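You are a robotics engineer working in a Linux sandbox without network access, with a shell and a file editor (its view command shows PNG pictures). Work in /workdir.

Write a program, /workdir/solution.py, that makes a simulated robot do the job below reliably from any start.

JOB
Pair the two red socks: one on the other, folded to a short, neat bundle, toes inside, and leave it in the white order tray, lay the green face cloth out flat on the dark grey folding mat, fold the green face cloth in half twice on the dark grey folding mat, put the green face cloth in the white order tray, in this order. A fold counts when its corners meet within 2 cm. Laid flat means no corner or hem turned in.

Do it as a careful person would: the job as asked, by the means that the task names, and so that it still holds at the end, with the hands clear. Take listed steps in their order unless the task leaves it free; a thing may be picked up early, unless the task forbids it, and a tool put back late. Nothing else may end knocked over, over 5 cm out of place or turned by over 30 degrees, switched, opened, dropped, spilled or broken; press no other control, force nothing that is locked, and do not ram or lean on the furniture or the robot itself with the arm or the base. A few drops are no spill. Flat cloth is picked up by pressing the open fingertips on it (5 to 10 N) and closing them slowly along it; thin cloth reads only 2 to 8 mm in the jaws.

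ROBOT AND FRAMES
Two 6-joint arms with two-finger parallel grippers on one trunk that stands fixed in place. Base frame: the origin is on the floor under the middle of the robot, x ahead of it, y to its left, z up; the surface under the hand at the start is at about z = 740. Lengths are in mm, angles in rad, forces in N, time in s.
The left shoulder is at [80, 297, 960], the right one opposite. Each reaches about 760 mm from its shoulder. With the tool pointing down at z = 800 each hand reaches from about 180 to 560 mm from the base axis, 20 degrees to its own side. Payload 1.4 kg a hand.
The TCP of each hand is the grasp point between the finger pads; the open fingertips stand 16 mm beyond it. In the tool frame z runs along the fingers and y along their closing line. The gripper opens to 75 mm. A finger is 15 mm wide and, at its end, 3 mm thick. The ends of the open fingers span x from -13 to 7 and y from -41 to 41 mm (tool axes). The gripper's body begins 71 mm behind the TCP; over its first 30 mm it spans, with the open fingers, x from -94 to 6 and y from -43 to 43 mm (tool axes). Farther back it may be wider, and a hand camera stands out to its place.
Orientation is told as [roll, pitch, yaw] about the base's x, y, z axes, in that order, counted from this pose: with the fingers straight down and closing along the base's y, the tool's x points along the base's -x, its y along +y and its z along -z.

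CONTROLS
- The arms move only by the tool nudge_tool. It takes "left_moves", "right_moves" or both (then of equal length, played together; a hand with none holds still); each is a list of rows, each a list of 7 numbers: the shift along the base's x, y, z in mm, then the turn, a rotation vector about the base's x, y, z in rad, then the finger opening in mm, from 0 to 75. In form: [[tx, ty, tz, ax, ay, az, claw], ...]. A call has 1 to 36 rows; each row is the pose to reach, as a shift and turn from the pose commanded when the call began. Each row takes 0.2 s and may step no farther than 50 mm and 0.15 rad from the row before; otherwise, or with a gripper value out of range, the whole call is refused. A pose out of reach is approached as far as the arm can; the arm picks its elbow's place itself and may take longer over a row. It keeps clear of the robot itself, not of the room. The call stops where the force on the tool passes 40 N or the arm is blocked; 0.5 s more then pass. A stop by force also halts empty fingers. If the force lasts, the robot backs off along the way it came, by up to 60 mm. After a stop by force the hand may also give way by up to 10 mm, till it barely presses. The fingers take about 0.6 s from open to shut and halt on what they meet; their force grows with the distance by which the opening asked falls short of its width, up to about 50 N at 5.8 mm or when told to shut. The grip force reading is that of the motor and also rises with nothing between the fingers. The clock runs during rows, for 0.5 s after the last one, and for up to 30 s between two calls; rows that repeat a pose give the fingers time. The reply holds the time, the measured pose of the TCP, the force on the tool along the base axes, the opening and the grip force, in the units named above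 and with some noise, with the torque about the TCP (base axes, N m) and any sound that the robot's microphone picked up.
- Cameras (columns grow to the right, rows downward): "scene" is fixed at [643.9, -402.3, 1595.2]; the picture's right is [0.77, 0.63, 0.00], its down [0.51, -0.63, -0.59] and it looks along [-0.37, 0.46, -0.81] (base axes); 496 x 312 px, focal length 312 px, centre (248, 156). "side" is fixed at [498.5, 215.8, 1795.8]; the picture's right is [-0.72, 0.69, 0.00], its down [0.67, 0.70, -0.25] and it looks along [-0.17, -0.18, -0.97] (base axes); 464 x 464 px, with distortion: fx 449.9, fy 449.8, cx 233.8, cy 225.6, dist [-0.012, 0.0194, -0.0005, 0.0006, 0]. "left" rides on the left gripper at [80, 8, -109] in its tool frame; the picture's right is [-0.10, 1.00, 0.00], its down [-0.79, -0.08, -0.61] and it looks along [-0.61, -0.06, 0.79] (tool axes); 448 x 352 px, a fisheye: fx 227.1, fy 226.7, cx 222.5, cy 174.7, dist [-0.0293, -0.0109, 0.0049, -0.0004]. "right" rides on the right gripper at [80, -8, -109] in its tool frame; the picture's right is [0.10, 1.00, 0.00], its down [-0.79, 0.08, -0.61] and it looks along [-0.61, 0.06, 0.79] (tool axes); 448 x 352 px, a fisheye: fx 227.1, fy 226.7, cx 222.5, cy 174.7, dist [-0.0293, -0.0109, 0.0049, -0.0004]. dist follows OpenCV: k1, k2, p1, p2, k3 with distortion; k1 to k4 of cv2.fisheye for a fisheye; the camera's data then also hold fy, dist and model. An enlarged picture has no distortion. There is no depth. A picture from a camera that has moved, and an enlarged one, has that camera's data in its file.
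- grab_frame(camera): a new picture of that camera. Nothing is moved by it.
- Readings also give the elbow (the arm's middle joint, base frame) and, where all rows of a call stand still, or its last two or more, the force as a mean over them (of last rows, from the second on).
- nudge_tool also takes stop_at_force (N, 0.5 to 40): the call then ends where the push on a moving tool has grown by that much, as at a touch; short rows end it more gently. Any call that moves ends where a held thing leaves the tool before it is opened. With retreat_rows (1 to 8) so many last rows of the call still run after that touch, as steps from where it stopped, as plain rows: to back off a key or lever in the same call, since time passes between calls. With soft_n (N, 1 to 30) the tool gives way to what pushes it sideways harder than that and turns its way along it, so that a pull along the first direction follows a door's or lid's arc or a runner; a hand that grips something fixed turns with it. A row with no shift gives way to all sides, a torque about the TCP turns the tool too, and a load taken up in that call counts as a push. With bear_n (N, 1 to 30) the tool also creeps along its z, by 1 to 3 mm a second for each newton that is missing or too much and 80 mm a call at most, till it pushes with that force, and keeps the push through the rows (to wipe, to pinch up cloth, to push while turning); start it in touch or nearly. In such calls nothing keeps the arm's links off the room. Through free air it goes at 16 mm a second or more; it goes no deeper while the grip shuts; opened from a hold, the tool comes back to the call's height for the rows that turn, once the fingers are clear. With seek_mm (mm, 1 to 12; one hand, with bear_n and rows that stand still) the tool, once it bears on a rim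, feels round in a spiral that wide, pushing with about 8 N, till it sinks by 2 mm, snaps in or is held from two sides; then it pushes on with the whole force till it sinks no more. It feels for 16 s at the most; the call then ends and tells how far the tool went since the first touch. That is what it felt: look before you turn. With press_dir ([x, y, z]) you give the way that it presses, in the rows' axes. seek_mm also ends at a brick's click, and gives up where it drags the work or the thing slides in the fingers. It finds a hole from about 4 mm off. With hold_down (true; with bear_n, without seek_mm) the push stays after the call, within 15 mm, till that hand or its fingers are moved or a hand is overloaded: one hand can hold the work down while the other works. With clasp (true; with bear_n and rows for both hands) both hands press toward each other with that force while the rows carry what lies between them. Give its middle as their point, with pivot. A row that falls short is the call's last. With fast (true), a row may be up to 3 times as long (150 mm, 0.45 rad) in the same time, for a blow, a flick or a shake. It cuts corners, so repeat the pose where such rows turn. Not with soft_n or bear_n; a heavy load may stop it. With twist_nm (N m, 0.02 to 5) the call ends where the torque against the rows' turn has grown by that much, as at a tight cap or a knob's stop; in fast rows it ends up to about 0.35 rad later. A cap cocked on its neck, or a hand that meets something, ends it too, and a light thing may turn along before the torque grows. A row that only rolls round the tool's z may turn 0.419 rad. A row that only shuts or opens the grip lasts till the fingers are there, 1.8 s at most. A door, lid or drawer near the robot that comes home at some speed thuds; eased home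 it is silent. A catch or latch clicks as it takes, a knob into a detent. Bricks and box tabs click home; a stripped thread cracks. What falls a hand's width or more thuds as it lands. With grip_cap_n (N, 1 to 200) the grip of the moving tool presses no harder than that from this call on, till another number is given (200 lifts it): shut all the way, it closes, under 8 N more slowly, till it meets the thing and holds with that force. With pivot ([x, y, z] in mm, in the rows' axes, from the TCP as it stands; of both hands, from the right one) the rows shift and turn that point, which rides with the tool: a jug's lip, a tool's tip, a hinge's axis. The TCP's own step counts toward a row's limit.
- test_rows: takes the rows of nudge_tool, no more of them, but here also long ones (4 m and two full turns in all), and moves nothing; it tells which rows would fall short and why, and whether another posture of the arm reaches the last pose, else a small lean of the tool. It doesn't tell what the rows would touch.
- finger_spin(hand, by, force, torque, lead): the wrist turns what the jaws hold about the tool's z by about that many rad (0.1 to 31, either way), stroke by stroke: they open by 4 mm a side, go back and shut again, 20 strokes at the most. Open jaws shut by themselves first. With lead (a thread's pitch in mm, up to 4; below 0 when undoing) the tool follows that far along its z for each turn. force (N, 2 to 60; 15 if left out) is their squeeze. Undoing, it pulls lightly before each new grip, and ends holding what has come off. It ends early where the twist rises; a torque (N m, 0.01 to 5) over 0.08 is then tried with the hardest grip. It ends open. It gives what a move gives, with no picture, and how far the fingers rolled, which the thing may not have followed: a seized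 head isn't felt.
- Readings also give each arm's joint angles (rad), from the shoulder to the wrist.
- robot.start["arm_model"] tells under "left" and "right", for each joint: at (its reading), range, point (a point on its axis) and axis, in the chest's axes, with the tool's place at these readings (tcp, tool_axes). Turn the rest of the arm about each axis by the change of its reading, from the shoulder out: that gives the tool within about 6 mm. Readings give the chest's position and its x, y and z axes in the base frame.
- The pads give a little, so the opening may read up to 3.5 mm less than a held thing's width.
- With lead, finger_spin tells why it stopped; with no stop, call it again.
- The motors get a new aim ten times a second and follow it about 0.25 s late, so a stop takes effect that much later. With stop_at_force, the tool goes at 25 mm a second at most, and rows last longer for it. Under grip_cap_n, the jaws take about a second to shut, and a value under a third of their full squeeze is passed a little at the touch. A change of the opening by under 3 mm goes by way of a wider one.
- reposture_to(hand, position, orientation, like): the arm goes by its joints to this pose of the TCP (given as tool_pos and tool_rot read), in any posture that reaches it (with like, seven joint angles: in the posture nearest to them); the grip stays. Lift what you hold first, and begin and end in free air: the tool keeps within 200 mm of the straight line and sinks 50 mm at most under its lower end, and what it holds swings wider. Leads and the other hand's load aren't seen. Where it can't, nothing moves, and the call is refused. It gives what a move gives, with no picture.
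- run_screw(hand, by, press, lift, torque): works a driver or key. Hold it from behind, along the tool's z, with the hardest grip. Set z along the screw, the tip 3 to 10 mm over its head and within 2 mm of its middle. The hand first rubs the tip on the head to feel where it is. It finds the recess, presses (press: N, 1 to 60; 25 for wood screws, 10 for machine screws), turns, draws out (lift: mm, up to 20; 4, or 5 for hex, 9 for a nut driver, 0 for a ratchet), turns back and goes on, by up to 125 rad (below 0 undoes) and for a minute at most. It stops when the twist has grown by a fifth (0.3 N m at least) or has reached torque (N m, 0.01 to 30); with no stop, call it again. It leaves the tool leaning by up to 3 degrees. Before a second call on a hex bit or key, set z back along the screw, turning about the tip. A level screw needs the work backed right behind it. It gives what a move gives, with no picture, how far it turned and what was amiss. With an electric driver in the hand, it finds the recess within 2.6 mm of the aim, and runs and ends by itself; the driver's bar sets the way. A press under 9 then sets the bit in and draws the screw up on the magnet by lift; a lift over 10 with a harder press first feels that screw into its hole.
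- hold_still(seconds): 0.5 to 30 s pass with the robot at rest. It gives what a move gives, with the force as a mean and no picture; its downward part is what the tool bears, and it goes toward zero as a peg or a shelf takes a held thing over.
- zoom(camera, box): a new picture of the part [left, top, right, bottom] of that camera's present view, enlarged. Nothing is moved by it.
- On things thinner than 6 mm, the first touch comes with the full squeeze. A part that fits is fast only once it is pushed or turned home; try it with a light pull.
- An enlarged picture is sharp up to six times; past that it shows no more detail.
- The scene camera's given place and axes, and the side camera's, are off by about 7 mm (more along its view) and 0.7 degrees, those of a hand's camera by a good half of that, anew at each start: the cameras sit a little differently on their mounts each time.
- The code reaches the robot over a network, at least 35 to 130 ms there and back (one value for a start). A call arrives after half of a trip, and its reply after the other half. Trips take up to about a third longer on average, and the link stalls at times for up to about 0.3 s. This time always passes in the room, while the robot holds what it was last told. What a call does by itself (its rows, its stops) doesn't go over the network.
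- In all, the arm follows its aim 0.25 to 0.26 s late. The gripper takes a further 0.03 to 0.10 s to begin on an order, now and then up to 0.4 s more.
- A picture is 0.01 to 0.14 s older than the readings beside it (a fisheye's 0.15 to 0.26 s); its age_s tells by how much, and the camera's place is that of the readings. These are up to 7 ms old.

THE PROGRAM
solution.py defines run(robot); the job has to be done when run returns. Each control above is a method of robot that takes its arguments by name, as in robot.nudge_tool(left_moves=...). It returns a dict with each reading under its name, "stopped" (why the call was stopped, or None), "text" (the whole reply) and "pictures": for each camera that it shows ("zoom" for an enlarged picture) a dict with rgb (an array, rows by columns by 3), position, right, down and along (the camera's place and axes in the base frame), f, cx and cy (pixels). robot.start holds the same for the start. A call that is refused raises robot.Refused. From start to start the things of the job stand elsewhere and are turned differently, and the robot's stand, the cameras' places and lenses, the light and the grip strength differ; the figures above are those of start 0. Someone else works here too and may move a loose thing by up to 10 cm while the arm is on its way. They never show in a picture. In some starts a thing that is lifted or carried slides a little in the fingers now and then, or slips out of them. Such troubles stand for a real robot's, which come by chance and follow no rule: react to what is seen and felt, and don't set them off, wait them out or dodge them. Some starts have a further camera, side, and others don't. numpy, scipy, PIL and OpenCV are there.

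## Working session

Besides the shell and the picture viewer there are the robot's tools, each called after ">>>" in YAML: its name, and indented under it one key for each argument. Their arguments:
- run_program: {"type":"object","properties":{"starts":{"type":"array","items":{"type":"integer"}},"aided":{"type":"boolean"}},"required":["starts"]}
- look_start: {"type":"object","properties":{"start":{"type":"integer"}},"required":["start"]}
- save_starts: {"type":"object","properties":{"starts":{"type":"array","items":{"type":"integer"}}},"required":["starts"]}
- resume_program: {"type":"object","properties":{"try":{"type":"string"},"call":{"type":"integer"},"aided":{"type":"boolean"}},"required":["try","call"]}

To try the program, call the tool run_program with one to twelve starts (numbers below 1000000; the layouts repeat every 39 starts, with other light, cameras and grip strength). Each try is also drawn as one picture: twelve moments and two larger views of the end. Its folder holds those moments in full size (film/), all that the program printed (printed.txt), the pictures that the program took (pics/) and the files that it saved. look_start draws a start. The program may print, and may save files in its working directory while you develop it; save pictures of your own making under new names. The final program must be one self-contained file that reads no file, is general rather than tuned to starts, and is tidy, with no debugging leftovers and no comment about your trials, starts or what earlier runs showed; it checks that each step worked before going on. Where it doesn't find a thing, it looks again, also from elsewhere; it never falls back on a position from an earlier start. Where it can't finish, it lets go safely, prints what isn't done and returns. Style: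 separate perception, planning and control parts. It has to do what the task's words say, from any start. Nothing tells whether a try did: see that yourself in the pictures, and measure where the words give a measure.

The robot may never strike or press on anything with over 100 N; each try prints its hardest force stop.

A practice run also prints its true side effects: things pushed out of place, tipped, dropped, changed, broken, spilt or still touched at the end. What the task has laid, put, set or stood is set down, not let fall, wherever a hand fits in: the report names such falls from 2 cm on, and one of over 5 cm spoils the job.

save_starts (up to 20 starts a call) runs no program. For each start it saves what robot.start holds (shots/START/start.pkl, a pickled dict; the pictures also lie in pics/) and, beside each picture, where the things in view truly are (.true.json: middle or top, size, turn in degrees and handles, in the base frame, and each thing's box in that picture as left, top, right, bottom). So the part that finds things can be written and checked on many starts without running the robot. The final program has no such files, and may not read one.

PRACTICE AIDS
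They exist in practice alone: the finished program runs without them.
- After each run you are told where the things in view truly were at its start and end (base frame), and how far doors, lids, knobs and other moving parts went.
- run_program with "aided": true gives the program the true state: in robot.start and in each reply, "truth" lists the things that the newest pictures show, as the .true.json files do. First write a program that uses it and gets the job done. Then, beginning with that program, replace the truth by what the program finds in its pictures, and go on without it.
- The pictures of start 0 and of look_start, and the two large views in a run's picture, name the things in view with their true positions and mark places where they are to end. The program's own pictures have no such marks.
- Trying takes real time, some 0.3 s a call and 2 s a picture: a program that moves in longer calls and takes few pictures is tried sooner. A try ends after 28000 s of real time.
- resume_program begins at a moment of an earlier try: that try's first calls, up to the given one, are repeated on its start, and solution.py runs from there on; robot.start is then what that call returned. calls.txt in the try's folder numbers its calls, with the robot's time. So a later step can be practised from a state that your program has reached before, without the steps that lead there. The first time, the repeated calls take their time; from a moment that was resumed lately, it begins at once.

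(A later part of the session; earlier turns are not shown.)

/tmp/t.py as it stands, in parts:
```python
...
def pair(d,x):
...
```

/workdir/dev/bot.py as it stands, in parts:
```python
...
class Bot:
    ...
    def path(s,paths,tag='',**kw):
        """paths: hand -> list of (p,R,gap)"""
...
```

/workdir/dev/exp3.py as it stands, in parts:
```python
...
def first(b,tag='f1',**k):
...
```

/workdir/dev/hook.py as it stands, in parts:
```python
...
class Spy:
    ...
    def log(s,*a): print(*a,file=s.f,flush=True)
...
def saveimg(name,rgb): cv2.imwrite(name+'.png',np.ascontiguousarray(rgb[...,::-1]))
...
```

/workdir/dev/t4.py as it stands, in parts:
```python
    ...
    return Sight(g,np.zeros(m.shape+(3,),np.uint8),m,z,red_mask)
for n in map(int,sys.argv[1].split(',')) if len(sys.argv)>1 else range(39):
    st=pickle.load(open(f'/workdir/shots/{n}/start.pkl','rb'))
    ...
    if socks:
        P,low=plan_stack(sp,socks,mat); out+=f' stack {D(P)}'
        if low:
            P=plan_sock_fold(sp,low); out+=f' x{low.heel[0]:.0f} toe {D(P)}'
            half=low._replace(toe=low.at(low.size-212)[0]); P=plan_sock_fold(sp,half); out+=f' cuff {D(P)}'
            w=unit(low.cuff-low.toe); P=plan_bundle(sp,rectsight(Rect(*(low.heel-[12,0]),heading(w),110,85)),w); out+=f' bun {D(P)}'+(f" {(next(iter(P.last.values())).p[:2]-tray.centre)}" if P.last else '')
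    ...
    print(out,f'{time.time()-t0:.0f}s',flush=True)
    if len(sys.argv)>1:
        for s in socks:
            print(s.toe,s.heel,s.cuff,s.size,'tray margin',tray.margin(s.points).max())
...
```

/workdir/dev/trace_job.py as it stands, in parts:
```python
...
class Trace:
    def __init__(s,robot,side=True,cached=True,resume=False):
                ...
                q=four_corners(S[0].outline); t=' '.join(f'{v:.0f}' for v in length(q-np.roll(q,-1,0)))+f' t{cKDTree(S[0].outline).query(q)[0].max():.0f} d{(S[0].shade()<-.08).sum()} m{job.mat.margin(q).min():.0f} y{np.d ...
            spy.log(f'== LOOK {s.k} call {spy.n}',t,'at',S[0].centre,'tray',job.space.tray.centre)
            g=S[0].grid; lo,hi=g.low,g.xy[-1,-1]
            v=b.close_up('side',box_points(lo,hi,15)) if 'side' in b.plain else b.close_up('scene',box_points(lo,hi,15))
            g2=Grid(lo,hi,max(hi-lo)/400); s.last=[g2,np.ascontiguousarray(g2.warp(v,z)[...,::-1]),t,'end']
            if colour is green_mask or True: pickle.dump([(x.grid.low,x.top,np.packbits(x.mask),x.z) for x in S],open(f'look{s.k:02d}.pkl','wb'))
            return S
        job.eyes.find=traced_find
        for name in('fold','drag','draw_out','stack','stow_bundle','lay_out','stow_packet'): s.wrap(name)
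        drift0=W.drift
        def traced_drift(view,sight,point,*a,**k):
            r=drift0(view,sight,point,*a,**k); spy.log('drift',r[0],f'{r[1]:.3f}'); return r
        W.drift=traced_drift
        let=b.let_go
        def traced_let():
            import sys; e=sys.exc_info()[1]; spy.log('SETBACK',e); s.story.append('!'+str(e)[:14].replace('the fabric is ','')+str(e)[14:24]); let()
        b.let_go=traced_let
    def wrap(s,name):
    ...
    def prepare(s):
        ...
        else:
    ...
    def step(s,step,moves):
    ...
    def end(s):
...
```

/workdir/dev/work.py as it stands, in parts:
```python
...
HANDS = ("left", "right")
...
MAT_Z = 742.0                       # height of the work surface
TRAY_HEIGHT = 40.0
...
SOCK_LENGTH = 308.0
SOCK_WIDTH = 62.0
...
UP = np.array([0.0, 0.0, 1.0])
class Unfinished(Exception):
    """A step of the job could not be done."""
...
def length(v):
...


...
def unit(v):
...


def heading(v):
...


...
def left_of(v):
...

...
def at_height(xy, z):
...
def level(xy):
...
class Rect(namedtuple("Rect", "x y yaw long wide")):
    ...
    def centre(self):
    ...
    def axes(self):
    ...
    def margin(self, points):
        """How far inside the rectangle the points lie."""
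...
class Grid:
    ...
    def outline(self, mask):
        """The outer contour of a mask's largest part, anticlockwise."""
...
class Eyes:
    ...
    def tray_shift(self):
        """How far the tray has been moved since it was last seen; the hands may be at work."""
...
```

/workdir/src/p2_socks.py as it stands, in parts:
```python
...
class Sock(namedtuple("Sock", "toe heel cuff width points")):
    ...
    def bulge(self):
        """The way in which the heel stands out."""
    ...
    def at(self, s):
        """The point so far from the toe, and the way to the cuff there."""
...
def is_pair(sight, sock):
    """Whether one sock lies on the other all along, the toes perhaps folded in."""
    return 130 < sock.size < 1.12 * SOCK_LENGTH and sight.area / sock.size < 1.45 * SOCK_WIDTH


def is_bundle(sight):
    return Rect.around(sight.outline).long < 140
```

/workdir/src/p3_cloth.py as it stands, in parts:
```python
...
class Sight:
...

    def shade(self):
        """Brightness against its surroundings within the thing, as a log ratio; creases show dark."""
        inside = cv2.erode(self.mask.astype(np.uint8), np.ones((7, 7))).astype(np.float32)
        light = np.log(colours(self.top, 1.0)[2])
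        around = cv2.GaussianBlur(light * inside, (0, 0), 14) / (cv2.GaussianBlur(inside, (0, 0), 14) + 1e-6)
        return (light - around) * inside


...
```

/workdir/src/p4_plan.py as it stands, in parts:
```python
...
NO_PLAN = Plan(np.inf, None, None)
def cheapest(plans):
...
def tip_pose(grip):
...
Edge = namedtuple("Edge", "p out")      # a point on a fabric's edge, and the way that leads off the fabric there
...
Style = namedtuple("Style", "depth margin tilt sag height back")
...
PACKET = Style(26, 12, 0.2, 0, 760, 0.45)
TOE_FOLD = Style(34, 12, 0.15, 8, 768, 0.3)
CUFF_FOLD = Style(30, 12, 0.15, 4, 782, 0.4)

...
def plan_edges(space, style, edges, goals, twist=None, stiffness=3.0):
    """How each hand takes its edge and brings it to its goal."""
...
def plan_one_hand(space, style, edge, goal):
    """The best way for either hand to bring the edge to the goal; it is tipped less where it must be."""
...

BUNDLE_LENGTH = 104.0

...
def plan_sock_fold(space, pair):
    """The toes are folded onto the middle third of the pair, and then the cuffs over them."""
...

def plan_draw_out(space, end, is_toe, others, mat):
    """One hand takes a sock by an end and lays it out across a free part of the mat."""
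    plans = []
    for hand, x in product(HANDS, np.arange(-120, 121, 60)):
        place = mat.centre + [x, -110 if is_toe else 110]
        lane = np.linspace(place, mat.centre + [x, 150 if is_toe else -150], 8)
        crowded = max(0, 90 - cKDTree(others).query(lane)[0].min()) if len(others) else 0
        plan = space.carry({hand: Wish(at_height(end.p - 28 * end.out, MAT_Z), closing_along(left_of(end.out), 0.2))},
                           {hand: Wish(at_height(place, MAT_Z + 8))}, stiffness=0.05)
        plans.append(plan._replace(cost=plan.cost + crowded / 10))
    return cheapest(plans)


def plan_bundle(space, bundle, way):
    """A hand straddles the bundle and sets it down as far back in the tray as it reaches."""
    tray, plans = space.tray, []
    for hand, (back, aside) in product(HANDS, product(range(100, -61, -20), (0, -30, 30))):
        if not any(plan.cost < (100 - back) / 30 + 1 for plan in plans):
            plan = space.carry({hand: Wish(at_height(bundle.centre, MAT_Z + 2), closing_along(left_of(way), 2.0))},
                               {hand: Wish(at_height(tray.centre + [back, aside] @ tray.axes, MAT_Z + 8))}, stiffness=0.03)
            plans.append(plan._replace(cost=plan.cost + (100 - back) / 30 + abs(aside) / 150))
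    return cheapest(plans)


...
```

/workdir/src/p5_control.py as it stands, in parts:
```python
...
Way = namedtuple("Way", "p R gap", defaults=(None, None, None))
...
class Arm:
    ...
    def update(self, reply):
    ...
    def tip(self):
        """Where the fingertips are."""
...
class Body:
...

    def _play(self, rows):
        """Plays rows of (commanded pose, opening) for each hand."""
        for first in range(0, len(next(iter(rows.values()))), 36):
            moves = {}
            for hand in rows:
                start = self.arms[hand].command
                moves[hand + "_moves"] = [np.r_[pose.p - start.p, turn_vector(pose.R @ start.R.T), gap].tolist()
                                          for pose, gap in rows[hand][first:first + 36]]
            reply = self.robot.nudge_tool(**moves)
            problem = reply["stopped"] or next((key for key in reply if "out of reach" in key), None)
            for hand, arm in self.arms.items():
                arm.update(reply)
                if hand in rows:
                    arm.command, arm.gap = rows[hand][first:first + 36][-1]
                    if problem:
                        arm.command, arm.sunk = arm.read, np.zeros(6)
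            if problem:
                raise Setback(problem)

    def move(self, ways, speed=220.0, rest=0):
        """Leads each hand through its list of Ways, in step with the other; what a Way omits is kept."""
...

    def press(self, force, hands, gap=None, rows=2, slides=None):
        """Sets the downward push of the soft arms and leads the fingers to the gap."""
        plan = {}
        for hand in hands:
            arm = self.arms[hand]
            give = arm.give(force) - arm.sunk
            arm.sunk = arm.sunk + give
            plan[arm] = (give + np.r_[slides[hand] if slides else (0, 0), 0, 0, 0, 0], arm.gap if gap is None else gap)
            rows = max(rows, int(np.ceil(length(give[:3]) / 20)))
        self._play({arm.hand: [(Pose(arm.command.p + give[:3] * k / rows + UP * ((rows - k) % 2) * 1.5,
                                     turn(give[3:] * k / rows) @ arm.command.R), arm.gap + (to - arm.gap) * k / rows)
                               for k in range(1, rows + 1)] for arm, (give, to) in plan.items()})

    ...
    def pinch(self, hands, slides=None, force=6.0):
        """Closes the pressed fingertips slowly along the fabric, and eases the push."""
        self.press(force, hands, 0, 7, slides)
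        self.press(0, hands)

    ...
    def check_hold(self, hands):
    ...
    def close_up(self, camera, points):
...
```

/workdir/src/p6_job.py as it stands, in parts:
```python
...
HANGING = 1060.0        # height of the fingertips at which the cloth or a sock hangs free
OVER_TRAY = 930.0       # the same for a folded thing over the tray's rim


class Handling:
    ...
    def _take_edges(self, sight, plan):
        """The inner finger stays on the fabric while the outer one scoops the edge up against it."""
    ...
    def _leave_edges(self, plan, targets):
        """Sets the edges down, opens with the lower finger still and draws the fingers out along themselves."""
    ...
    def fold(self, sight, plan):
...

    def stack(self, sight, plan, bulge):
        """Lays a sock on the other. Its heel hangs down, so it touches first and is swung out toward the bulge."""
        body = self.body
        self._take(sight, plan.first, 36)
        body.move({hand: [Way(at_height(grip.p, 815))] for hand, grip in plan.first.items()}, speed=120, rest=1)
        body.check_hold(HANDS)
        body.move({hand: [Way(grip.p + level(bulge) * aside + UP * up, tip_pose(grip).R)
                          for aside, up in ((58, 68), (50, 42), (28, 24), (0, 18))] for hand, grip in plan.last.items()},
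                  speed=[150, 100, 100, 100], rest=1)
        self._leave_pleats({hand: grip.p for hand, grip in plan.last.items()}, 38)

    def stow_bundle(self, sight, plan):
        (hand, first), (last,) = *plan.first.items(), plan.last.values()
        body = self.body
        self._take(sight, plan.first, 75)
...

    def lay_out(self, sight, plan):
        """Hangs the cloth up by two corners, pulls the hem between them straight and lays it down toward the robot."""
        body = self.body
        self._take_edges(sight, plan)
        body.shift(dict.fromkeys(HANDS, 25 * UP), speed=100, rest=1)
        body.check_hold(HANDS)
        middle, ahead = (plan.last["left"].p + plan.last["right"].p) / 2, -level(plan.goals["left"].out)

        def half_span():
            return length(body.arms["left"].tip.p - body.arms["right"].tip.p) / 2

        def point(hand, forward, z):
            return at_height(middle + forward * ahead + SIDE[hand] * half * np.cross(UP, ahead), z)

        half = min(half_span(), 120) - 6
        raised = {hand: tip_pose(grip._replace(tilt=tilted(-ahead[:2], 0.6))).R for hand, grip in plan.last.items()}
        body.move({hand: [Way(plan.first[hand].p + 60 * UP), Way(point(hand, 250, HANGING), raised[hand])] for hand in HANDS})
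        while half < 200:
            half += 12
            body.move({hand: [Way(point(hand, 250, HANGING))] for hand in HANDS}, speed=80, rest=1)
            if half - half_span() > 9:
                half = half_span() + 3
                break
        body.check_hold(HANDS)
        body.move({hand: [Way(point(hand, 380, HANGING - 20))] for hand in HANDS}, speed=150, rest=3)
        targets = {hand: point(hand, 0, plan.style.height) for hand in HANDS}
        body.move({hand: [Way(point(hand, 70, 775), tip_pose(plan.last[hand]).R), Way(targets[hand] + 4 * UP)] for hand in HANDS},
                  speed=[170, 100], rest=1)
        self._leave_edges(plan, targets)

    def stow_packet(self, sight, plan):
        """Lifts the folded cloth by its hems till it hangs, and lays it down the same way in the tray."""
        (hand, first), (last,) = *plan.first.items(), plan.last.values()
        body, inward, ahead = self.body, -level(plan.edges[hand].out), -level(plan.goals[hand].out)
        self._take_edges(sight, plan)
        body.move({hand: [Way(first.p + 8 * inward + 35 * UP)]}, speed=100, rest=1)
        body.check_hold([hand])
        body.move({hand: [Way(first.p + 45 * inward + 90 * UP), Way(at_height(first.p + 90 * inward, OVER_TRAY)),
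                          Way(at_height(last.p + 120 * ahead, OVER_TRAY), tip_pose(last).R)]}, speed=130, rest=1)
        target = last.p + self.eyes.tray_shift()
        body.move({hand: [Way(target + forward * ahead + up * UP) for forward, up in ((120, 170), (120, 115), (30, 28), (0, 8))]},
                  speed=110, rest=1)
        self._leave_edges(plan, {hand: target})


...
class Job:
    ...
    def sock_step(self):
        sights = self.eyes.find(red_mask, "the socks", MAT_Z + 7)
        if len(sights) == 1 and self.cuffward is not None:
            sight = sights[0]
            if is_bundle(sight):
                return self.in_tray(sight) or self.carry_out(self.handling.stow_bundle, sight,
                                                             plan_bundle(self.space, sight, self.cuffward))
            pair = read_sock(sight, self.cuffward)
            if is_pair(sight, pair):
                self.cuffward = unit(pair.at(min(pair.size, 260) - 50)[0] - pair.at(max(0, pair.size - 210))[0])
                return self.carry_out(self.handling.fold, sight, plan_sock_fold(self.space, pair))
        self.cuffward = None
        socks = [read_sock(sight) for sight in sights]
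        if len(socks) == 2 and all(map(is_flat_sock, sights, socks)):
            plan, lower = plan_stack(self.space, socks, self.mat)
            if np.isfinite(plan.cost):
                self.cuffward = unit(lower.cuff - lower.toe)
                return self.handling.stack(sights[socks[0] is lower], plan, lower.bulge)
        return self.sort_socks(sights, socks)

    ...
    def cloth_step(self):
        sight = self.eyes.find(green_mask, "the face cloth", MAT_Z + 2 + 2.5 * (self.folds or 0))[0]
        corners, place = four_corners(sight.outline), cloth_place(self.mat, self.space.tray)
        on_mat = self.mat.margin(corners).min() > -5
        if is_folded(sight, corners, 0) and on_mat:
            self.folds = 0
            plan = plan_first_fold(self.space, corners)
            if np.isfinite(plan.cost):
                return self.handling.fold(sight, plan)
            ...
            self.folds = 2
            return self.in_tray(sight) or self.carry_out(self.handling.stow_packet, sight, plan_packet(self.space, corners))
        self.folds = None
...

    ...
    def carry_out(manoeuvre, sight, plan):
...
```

```bash
cd /workdir && python3 - <<'EOF'
p=open('src/p5_control.py').read()
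p=p.replace('def _play(self, rows):','def _play(self, rows, **options):').replace('self.robot.nudge_tool(**moves)','self.robot.nudge_tool(**moves, **options)')
p=p.replace('def press(self, force, hands, gap=None, rows=2, slides=None):','def press(self, force, hands, gap=None, rows=2, slides=None, **options):')
p=p.replace('for arm, (give, to) in plan.items()})','for arm, (give, to) in plan.items()}, **options)')
p=p.replace('''        """Closes the pressed fingertips slowly along the fabric, and eases the push."""
        self.press(force, hands, 0, 7, slides)
        self.press(0, hands)''','''        """Closes the pressed fingertips slowly along the fabric, then firms the grip and eases the push."""
        self.press(force, hands, 0, 7, slides, grip_cap_n=200)
        self.press(0, hands, grip_cap_n=45)''')
open('src/p5_control.py','w').write(p)

p=open('src/p4_plan.py').read()
p=p.replace('''TOE_FOLD = Style(34, 12, 0.15, 8, 768, 0.3)
CUFF_FOLD = Style(30, 12, 0.15, 4, 782, 0.4)''','''STACKING = Style(20, 9, 0.1, 0, 760, 0.3)
TOE_FOLD = Style(30, 12, 0.15, 8, 768, 0.3)
CUFF_FOLD = Style(32, 12, 0.15, 4, 780, 0.4)
BUNDLE = Style(38, 12, 0.15, 0, 764, 0.3)
OPT = {}''')
a=p.index('BUNDLE_LENGTH = 104.0'); b=p.index('def plan_draw_out')
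p=p[:a]+'''def sock_ends(sock):
    return Edge(sock.toe, -sock.at(0)[1]), Edge(sock.cuff, sock.at(sock.size)[1])


def sock_holds(sock):
    if OPT["stack"] == "ends":
        return sock_ends(sock)
    edges = []
    for share in (0.2, 0.86):
        p, way = sock.at(share * sock.size)
        out = -left_of(way) * np.sign(left_of(way) @ sock.bulge)
        edges.append(Edge(p + out * sock.width / 2, out))
    return edges if OPT["stack"] == "side" else (edges[0], sock_ends(sock)[1])


def plan_stack(space, socks):
    """Both hands take one sock at its ends and lay it on the other. Returns the plan and the lower sock."""
    plans = []
    for (upper, lower), hands in product(permutations(socks), permutations(HANDS)):
        twist = wrap(heading(lower.cuff - lower.toe) - heading(upper.cuff - upper.toe))
        edges, goals = ({hand: dict(zip(hands, sock_holds(sock)))[hand] for hand in HANDS} for sock in (upper, lower))
        if abs(twist) < 1.6 and goals["left"].p[1] - goals["right"].p[1] > 100:
            plan = plan_edges(space, STACKING, edges, goals, twist)
            awkward = abs(lower.heel[0] - 450) / 60 + max(0, space.tray.margin(lower.points).max() + 20) / 10
            plans.append((plan._replace(cost=plan.cost + awkward), lower))
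    return min(plans, key=lambda option: option[0].cost, default=(NO_PLAN, None))


def plan_toe_fold(space, pair):
    """The toes are laid on the heels."""
    crease, onward = (pair.at(pair.size - share * SOCK_LENGTH)[0] for share in (0.71, 0.4))
    way = unit(onward - crease)
    return plan_one_hand(space, TOE_FOLD, sock_ends(pair)[0], Edge(crease + (length(pair.toe - crease) - 14) * way, way))


def plan_cuff_fold(space, pair):
    """The cuffs are laid over the toes, right up to the first fold."""
    way = unit(pair.toe - pair.at(0.45 * pair.size)[0])
    return plan_one_hand(space, CUFF_FOLD, sock_ends(pair)[1], Edge(pair.toe - 5 * way, way))


'''+p[b:]
a=p.index('def plan_bundle'); b=p.index('# ====',a)
p=p[:a]+'''def plan_bundle(space, bundle, cuffward):
    """A hand takes all layers of the bundle under the cuffs' ends and lays it as far back in the tray as it reaches."""
    out = -cuffward if OPT["bundle"] == "end" else left_of(cuffward) * -np.sign(left_of(cuffward)[0])
    tray, edge, best = space.tray, Edge(bundle.rim(out), out), NO_PLAN
    for back in range(95, -61, -15):
        if best.cost > (95 - back) / 30 + 0.5:
            for way in (-tray.axes[0], -tray.axes[1], tray.axes[1]):
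                goal = Edge(tray.centre + back * tray.axes[0] + length(edge.p - bundle.centre) * way, way)
                plan = plan_edges(space, BUNDLE, {"left": edge}, {"left": goal}, wrap(heading(way) - heading(out)))
                best = cheapest([best, plan._replace(cost=plan.cost + (95 - back) / 30 - 0.2 * way @ out)])
    return best


'''+p[b:]
open('src/p4_plan.py','w').write(p)

p=open('src/p3_cloth.py').read()
p=p.replace('''    def shade(self):''','''    def rim(self, way):
        """The point of the outline that lies the given way from the centre."""
        return self.outline[(unit(self.outline - self.centre) @ way).argmax()]

    def shade(self):''')
open('src/p3_cloth.py','w').write(p)

p=open('src/p6_job.py').read()
a=p.index('    def stack(self'); b=p.index('    def lay_out')
p=p[:a]+'''    def stack(self, sight, plan, bulge):
        """Lays a sock on the other. Its heel hangs down, so it touches first and trails toward the bulge."""
        body, hang = self.body, ((sight.points - np.mean([grip.p[:2] for grip in plan.first.values()], 0)) @ bulge).max()
        misses = self._take_edges(sight, plan)
        targets = {hand: plan.last[hand].p + level(misses[hand]) for hand in HANDS}
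        body.move({hand: [Way(grip.p + level(bulge) * 10 + 50 * UP)] for hand, grip in plan.first.items()}, speed=100, rest=1)
        body.check_hold(HANDS)
        body.move({hand: [Way(plan.first[hand].p + level(bulge) * 0.4 * hang + UP * (hang + 25))]
                   + [Way(targets[hand] + level(bulge) * aside * hang + UP * (up * hang + 6), tip_pose(plan.last[hand]).R)
                      for aside, up in ((0.9, 1.05), (0.8, 0.65), (0.3, 0.2), (0, 0))] for hand in HANDS},
                  speed=[150, 150, 100, 100, 100], rest=1)
        self._leave_edges(plan, targets)

'''+p[b:]
a=p.index('    def stow_packet'); b=p.index('# ====',a)
p=p[:a]+'''    def stow(self, sight, plan):
        """Lifts a folded thing by one side till it hangs, and lays it down the same way in the tray."""
        (hand, first), (last,) = *plan.first.items(), plan.last.values()
        body, inward, ahead = self.body, -level(plan.edges[hand].out), -level(plan.goals[hand].out)
        hang = ((level(sight.points) - first.p) @ inward).max()
        over = MAT_Z + TRAY_HEIGHT + hang + 35
        self._take_edges(sight, plan)
        body.move({hand: [Way(first.p + 8 * inward + 35 * UP)]}, speed=100, rest=1)
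        body.check_hold([hand])
        body.move({hand: [Way(first.p + hang * (0.4 * inward + 0.8 * UP)), Way(at_height(first.p + 0.75 * hang * inward, over)),
                          Way(at_height(last.p + hang * ahead, over), tip_pose(last).R)]}, speed=130, rest=1)
        target = last.p + self.eyes.tray_shift()
        body.move({hand: [Way(at_height(target + hang * ahead, over))]
                   + [Way(target + hang * forward * ahead + (hang * up + 8) * UP) for forward, up in ((1, 0.9), (0.25, 0.17), (0, 0))]},
                  speed=110, rest=1)
        self._leave_edges(plan, {hand: target})


'''+p[b:]
p=p.replace('self.handling.stow_packet','self.handling.stow').replace('self.handling.stow_bundle','self.handling.stow').replace('plan_stack(self.space, socks, self.mat)','plan_stack(self.space, socks)')
p=p.replace('''                self.cuffward = unit(pair.at(min(pair.size, 260) - 50)[0] - pair.at(max(0, pair.size - 210))[0])
                return self.carry_out(self.handling.fold, sight, plan_sock_fold(self.space, pair))''','''                toes_out = pair.size > 0.87 * SOCK_LENGTH
                self.cuffward = unit(pair.cuff - pair.toe if toes_out else pair.at(0.45 * pair.size)[0] - pair.toe)
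                return self.carry_out(self.handling.fold, sight, (plan_toe_fold if toes_out else plan_cuff_fold)(self.space, pair))''')
p=p.replace('OVER_TRAY = 930.0       # the same for a folded thing over the tray\'s rim\n','')
open('src/p6_job.py','w').write(p)
p=open('src/p2_socks.py').read()
p=p.replace('sight.area / sock.size < 1.45 * SOCK_WIDTH','sight.area < SOCK_WIDTH * (sock.size + 70)').replace('.long < 140','.long < 150')
open('src/p2_socks.py','w').write(p)
p=open('dev/trace_job.py').read()
p=p.replace("'stow_bundle','lay_out','stow_packet'","'stow','lay_out'")
p=p.replace("        let=b.let_go","""        ts=job.eyes.tray_shift
        def traced_ts():
            d=ts(); spy.log('tray_shift',d)
            if s.snaps:
                p=b.arms['left'].tip.p; v=b.close_up('scene',np.array([p+[x,y,z] for x in(-90,90) for y in(-90,90) for z in(-140,10)])); saveimg(f's{s.k:02d}x_hang',v.rgb)
            return d
        job.eyes.tray_shift=traced_ts; s.snaps=True
        let=b.let_go""")
open('dev/trace_job.py','w').write(p)
EOF
cat > solution.py <<'EOF'
import sys; sys.path.insert(0,'/workdir/dev')
from trace_job import *
V={0:('side','end'),4:('side','side'),11:('side','end'),8:('side','side'), 3:('ends','side'),2:('ends','end'),5:('ends','end'),1:('ends','side'), 7:('mix','end'),6:('mix','side'),12:('mix','end'),9:('mix','end')}
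def run(robot):
    n=Spy(robot).number; OPT['stack'],OPT['bundle']=V[n]
    T=Trace(robot,side=n%2==0); T.prepare()
    def stop(*a): raise Unfinished('sort')
    T.job.sort_socks=stop
    T.step(T.job.sock_step,6)
    T.end()
EOF
bash dev/build.sh; python3 - <<'EOF'
p=open('/workdir/dev/t4.py').read()
p=p.replace("plan_stack(sp,socks,mat)","plan_stack(sp,socks)").replace("P=plan_sock_fold(sp,low)","P=plan_toe_fold(sp,low)").replace("low.size-212)[0]); P=plan_sock_fold","low.size-230)[0]); P=plan_cuff_fold").replace("for n in map","OPT.update(stack=sys.argv[2],bundle=sys.argv[3])\nfor n in map").replace("if len(sys.argv)>1:\n        for s","if 0:\n        for s")
open('/workdir/dev/t4.py','w').write(p)
EOF
python3 dev/t4.py 0,4,11,8 side end | cut -c1-140; python3 dev/t4.py 3,2,5,29,21 ends side| cut -c1-140;  python3 dev/t4.py 7,6,12,9 mix end| cut -c1-140
```

```text
0 [350. 130.] [390. 399.] stack 2.2 l80>85 r15>15 x475 toe 0.0 l-60>-40 cuff 0.0 l0>-40 bun -0.1 l-30>5 [96. -5.] | f1 0.8 l-90>-90 r85>85 f
4 [400.  80.] [654. 323.] stack 2.7 l-90>-90 r35>50 x372 toe 0.1 l-60>-35 cuff 0.0 l0>-35 bun 2.2 l-30>-10 [ 63. -22.] | f1 0.4 l-90>-90 r85
11 [450. 130.] [559. 441.] stack 1.6 l85>90 r35>40 x411 toe 0.0 l-60>-40 cuff 0.0 l0>-40 bun 0.0 l-25>-85 [78.  1.] | f1 0.5 l-90>-90 r80>80
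8 [500. -20.] [500. 265.] stack 1.7 l-75>-70 r35>40 x467 toe 0.1 l-60>-40 cuff 0.1 l0>-40 bun 0.0 l-30>-90 [79.  0.] | f1 1.1 l-70>-75 r80>8
3 [350.  80.] [431. 366.] stack inf x468 toe 0.0 l-60>-40 cuff 0.0 l0>-40 bun -0.1 l60>90 [91.  2.] | f1 0.5 l-85>-85 r85>85 f2 0.2 l0>0 pk 
2 [450. -20.] [450. 265.] stack 0.5 l0>0 r-55>-55 x428 toe 0.0 l-60>-40 cuff 0.1 l0>-40 bun -0.1 l-120>-90 [91.  0.] | f1 0.3 l-85>-85 r90>9
5 [500.  30.] [564. 317.] stack 0.7 l0>0 r-55>-55 x475 toe 0.0 l-55>-35 cuff 0.1 l0>-40 bun -0.0 l-120>-90 [91.  5.] | f1 1.1 l-75>-80 r80>8
29 [500. -70.] [500. 215.] stack 0.9 l0>0 r-60>-60 x477 toe 0.2 r-55>-35 cuff 0.2 r0>-40 bun -0.1 l-115>-85 [91.  0.] | f1 1.3 l-70>-75 r80>
21 [350. -70.] [498. 227.] stack inf x466 toe 0.2 r-55>-30 cuff 0.1 r0>-40 bun -0.1 l-115>-85 [91.  2.] | f1 0.5 l-85>-85 r85>85 f2 0.1 r0>0
7 [350.  80.] [350. 365.] stack 1.3 l0>0 r50>45 x474 toe 0.0 l-55>-35 cuff 0.1 l0>-40 bun -0.1 l-30>0 [ 95. -16.] | f1 0.6 l-85>-85 r85>85 f
6 [450.  80.] [450. 365.] stack 0.8 l0>0 r35>35 x422 toe 0.0 l-60>-40 cuff 0.1 l0>-40 bun -0.1 l-30>0 [ 95. -17.] | f1 0.4 l-90>-90 r85>85 f
12 [500. 130.] [500. 415.] stack 1.0 l5>10 r35>40 x479 toe 0.0 l-45>-40 cuff 0.1 l0>-40 bun -0.1 l-25>0 [ 95. -16.] | f1 1.3 l-75>-75 r70>75
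9 [500.  80.] [500. 365.] stack 0.9 l0>0 r35>35 x481 toe 0.0 l-60>-40 cuff 0.1 l0>-40 bun -0.0 l-30>0 [ 95. -17.] | f1 1.1 l-75>-75 r75>75 f
```

```bash
cd /workdir && sed -i "s/ 3:('ends','side')/ 10:('ends','side')/" solution.py
```

```text
(no output)
```

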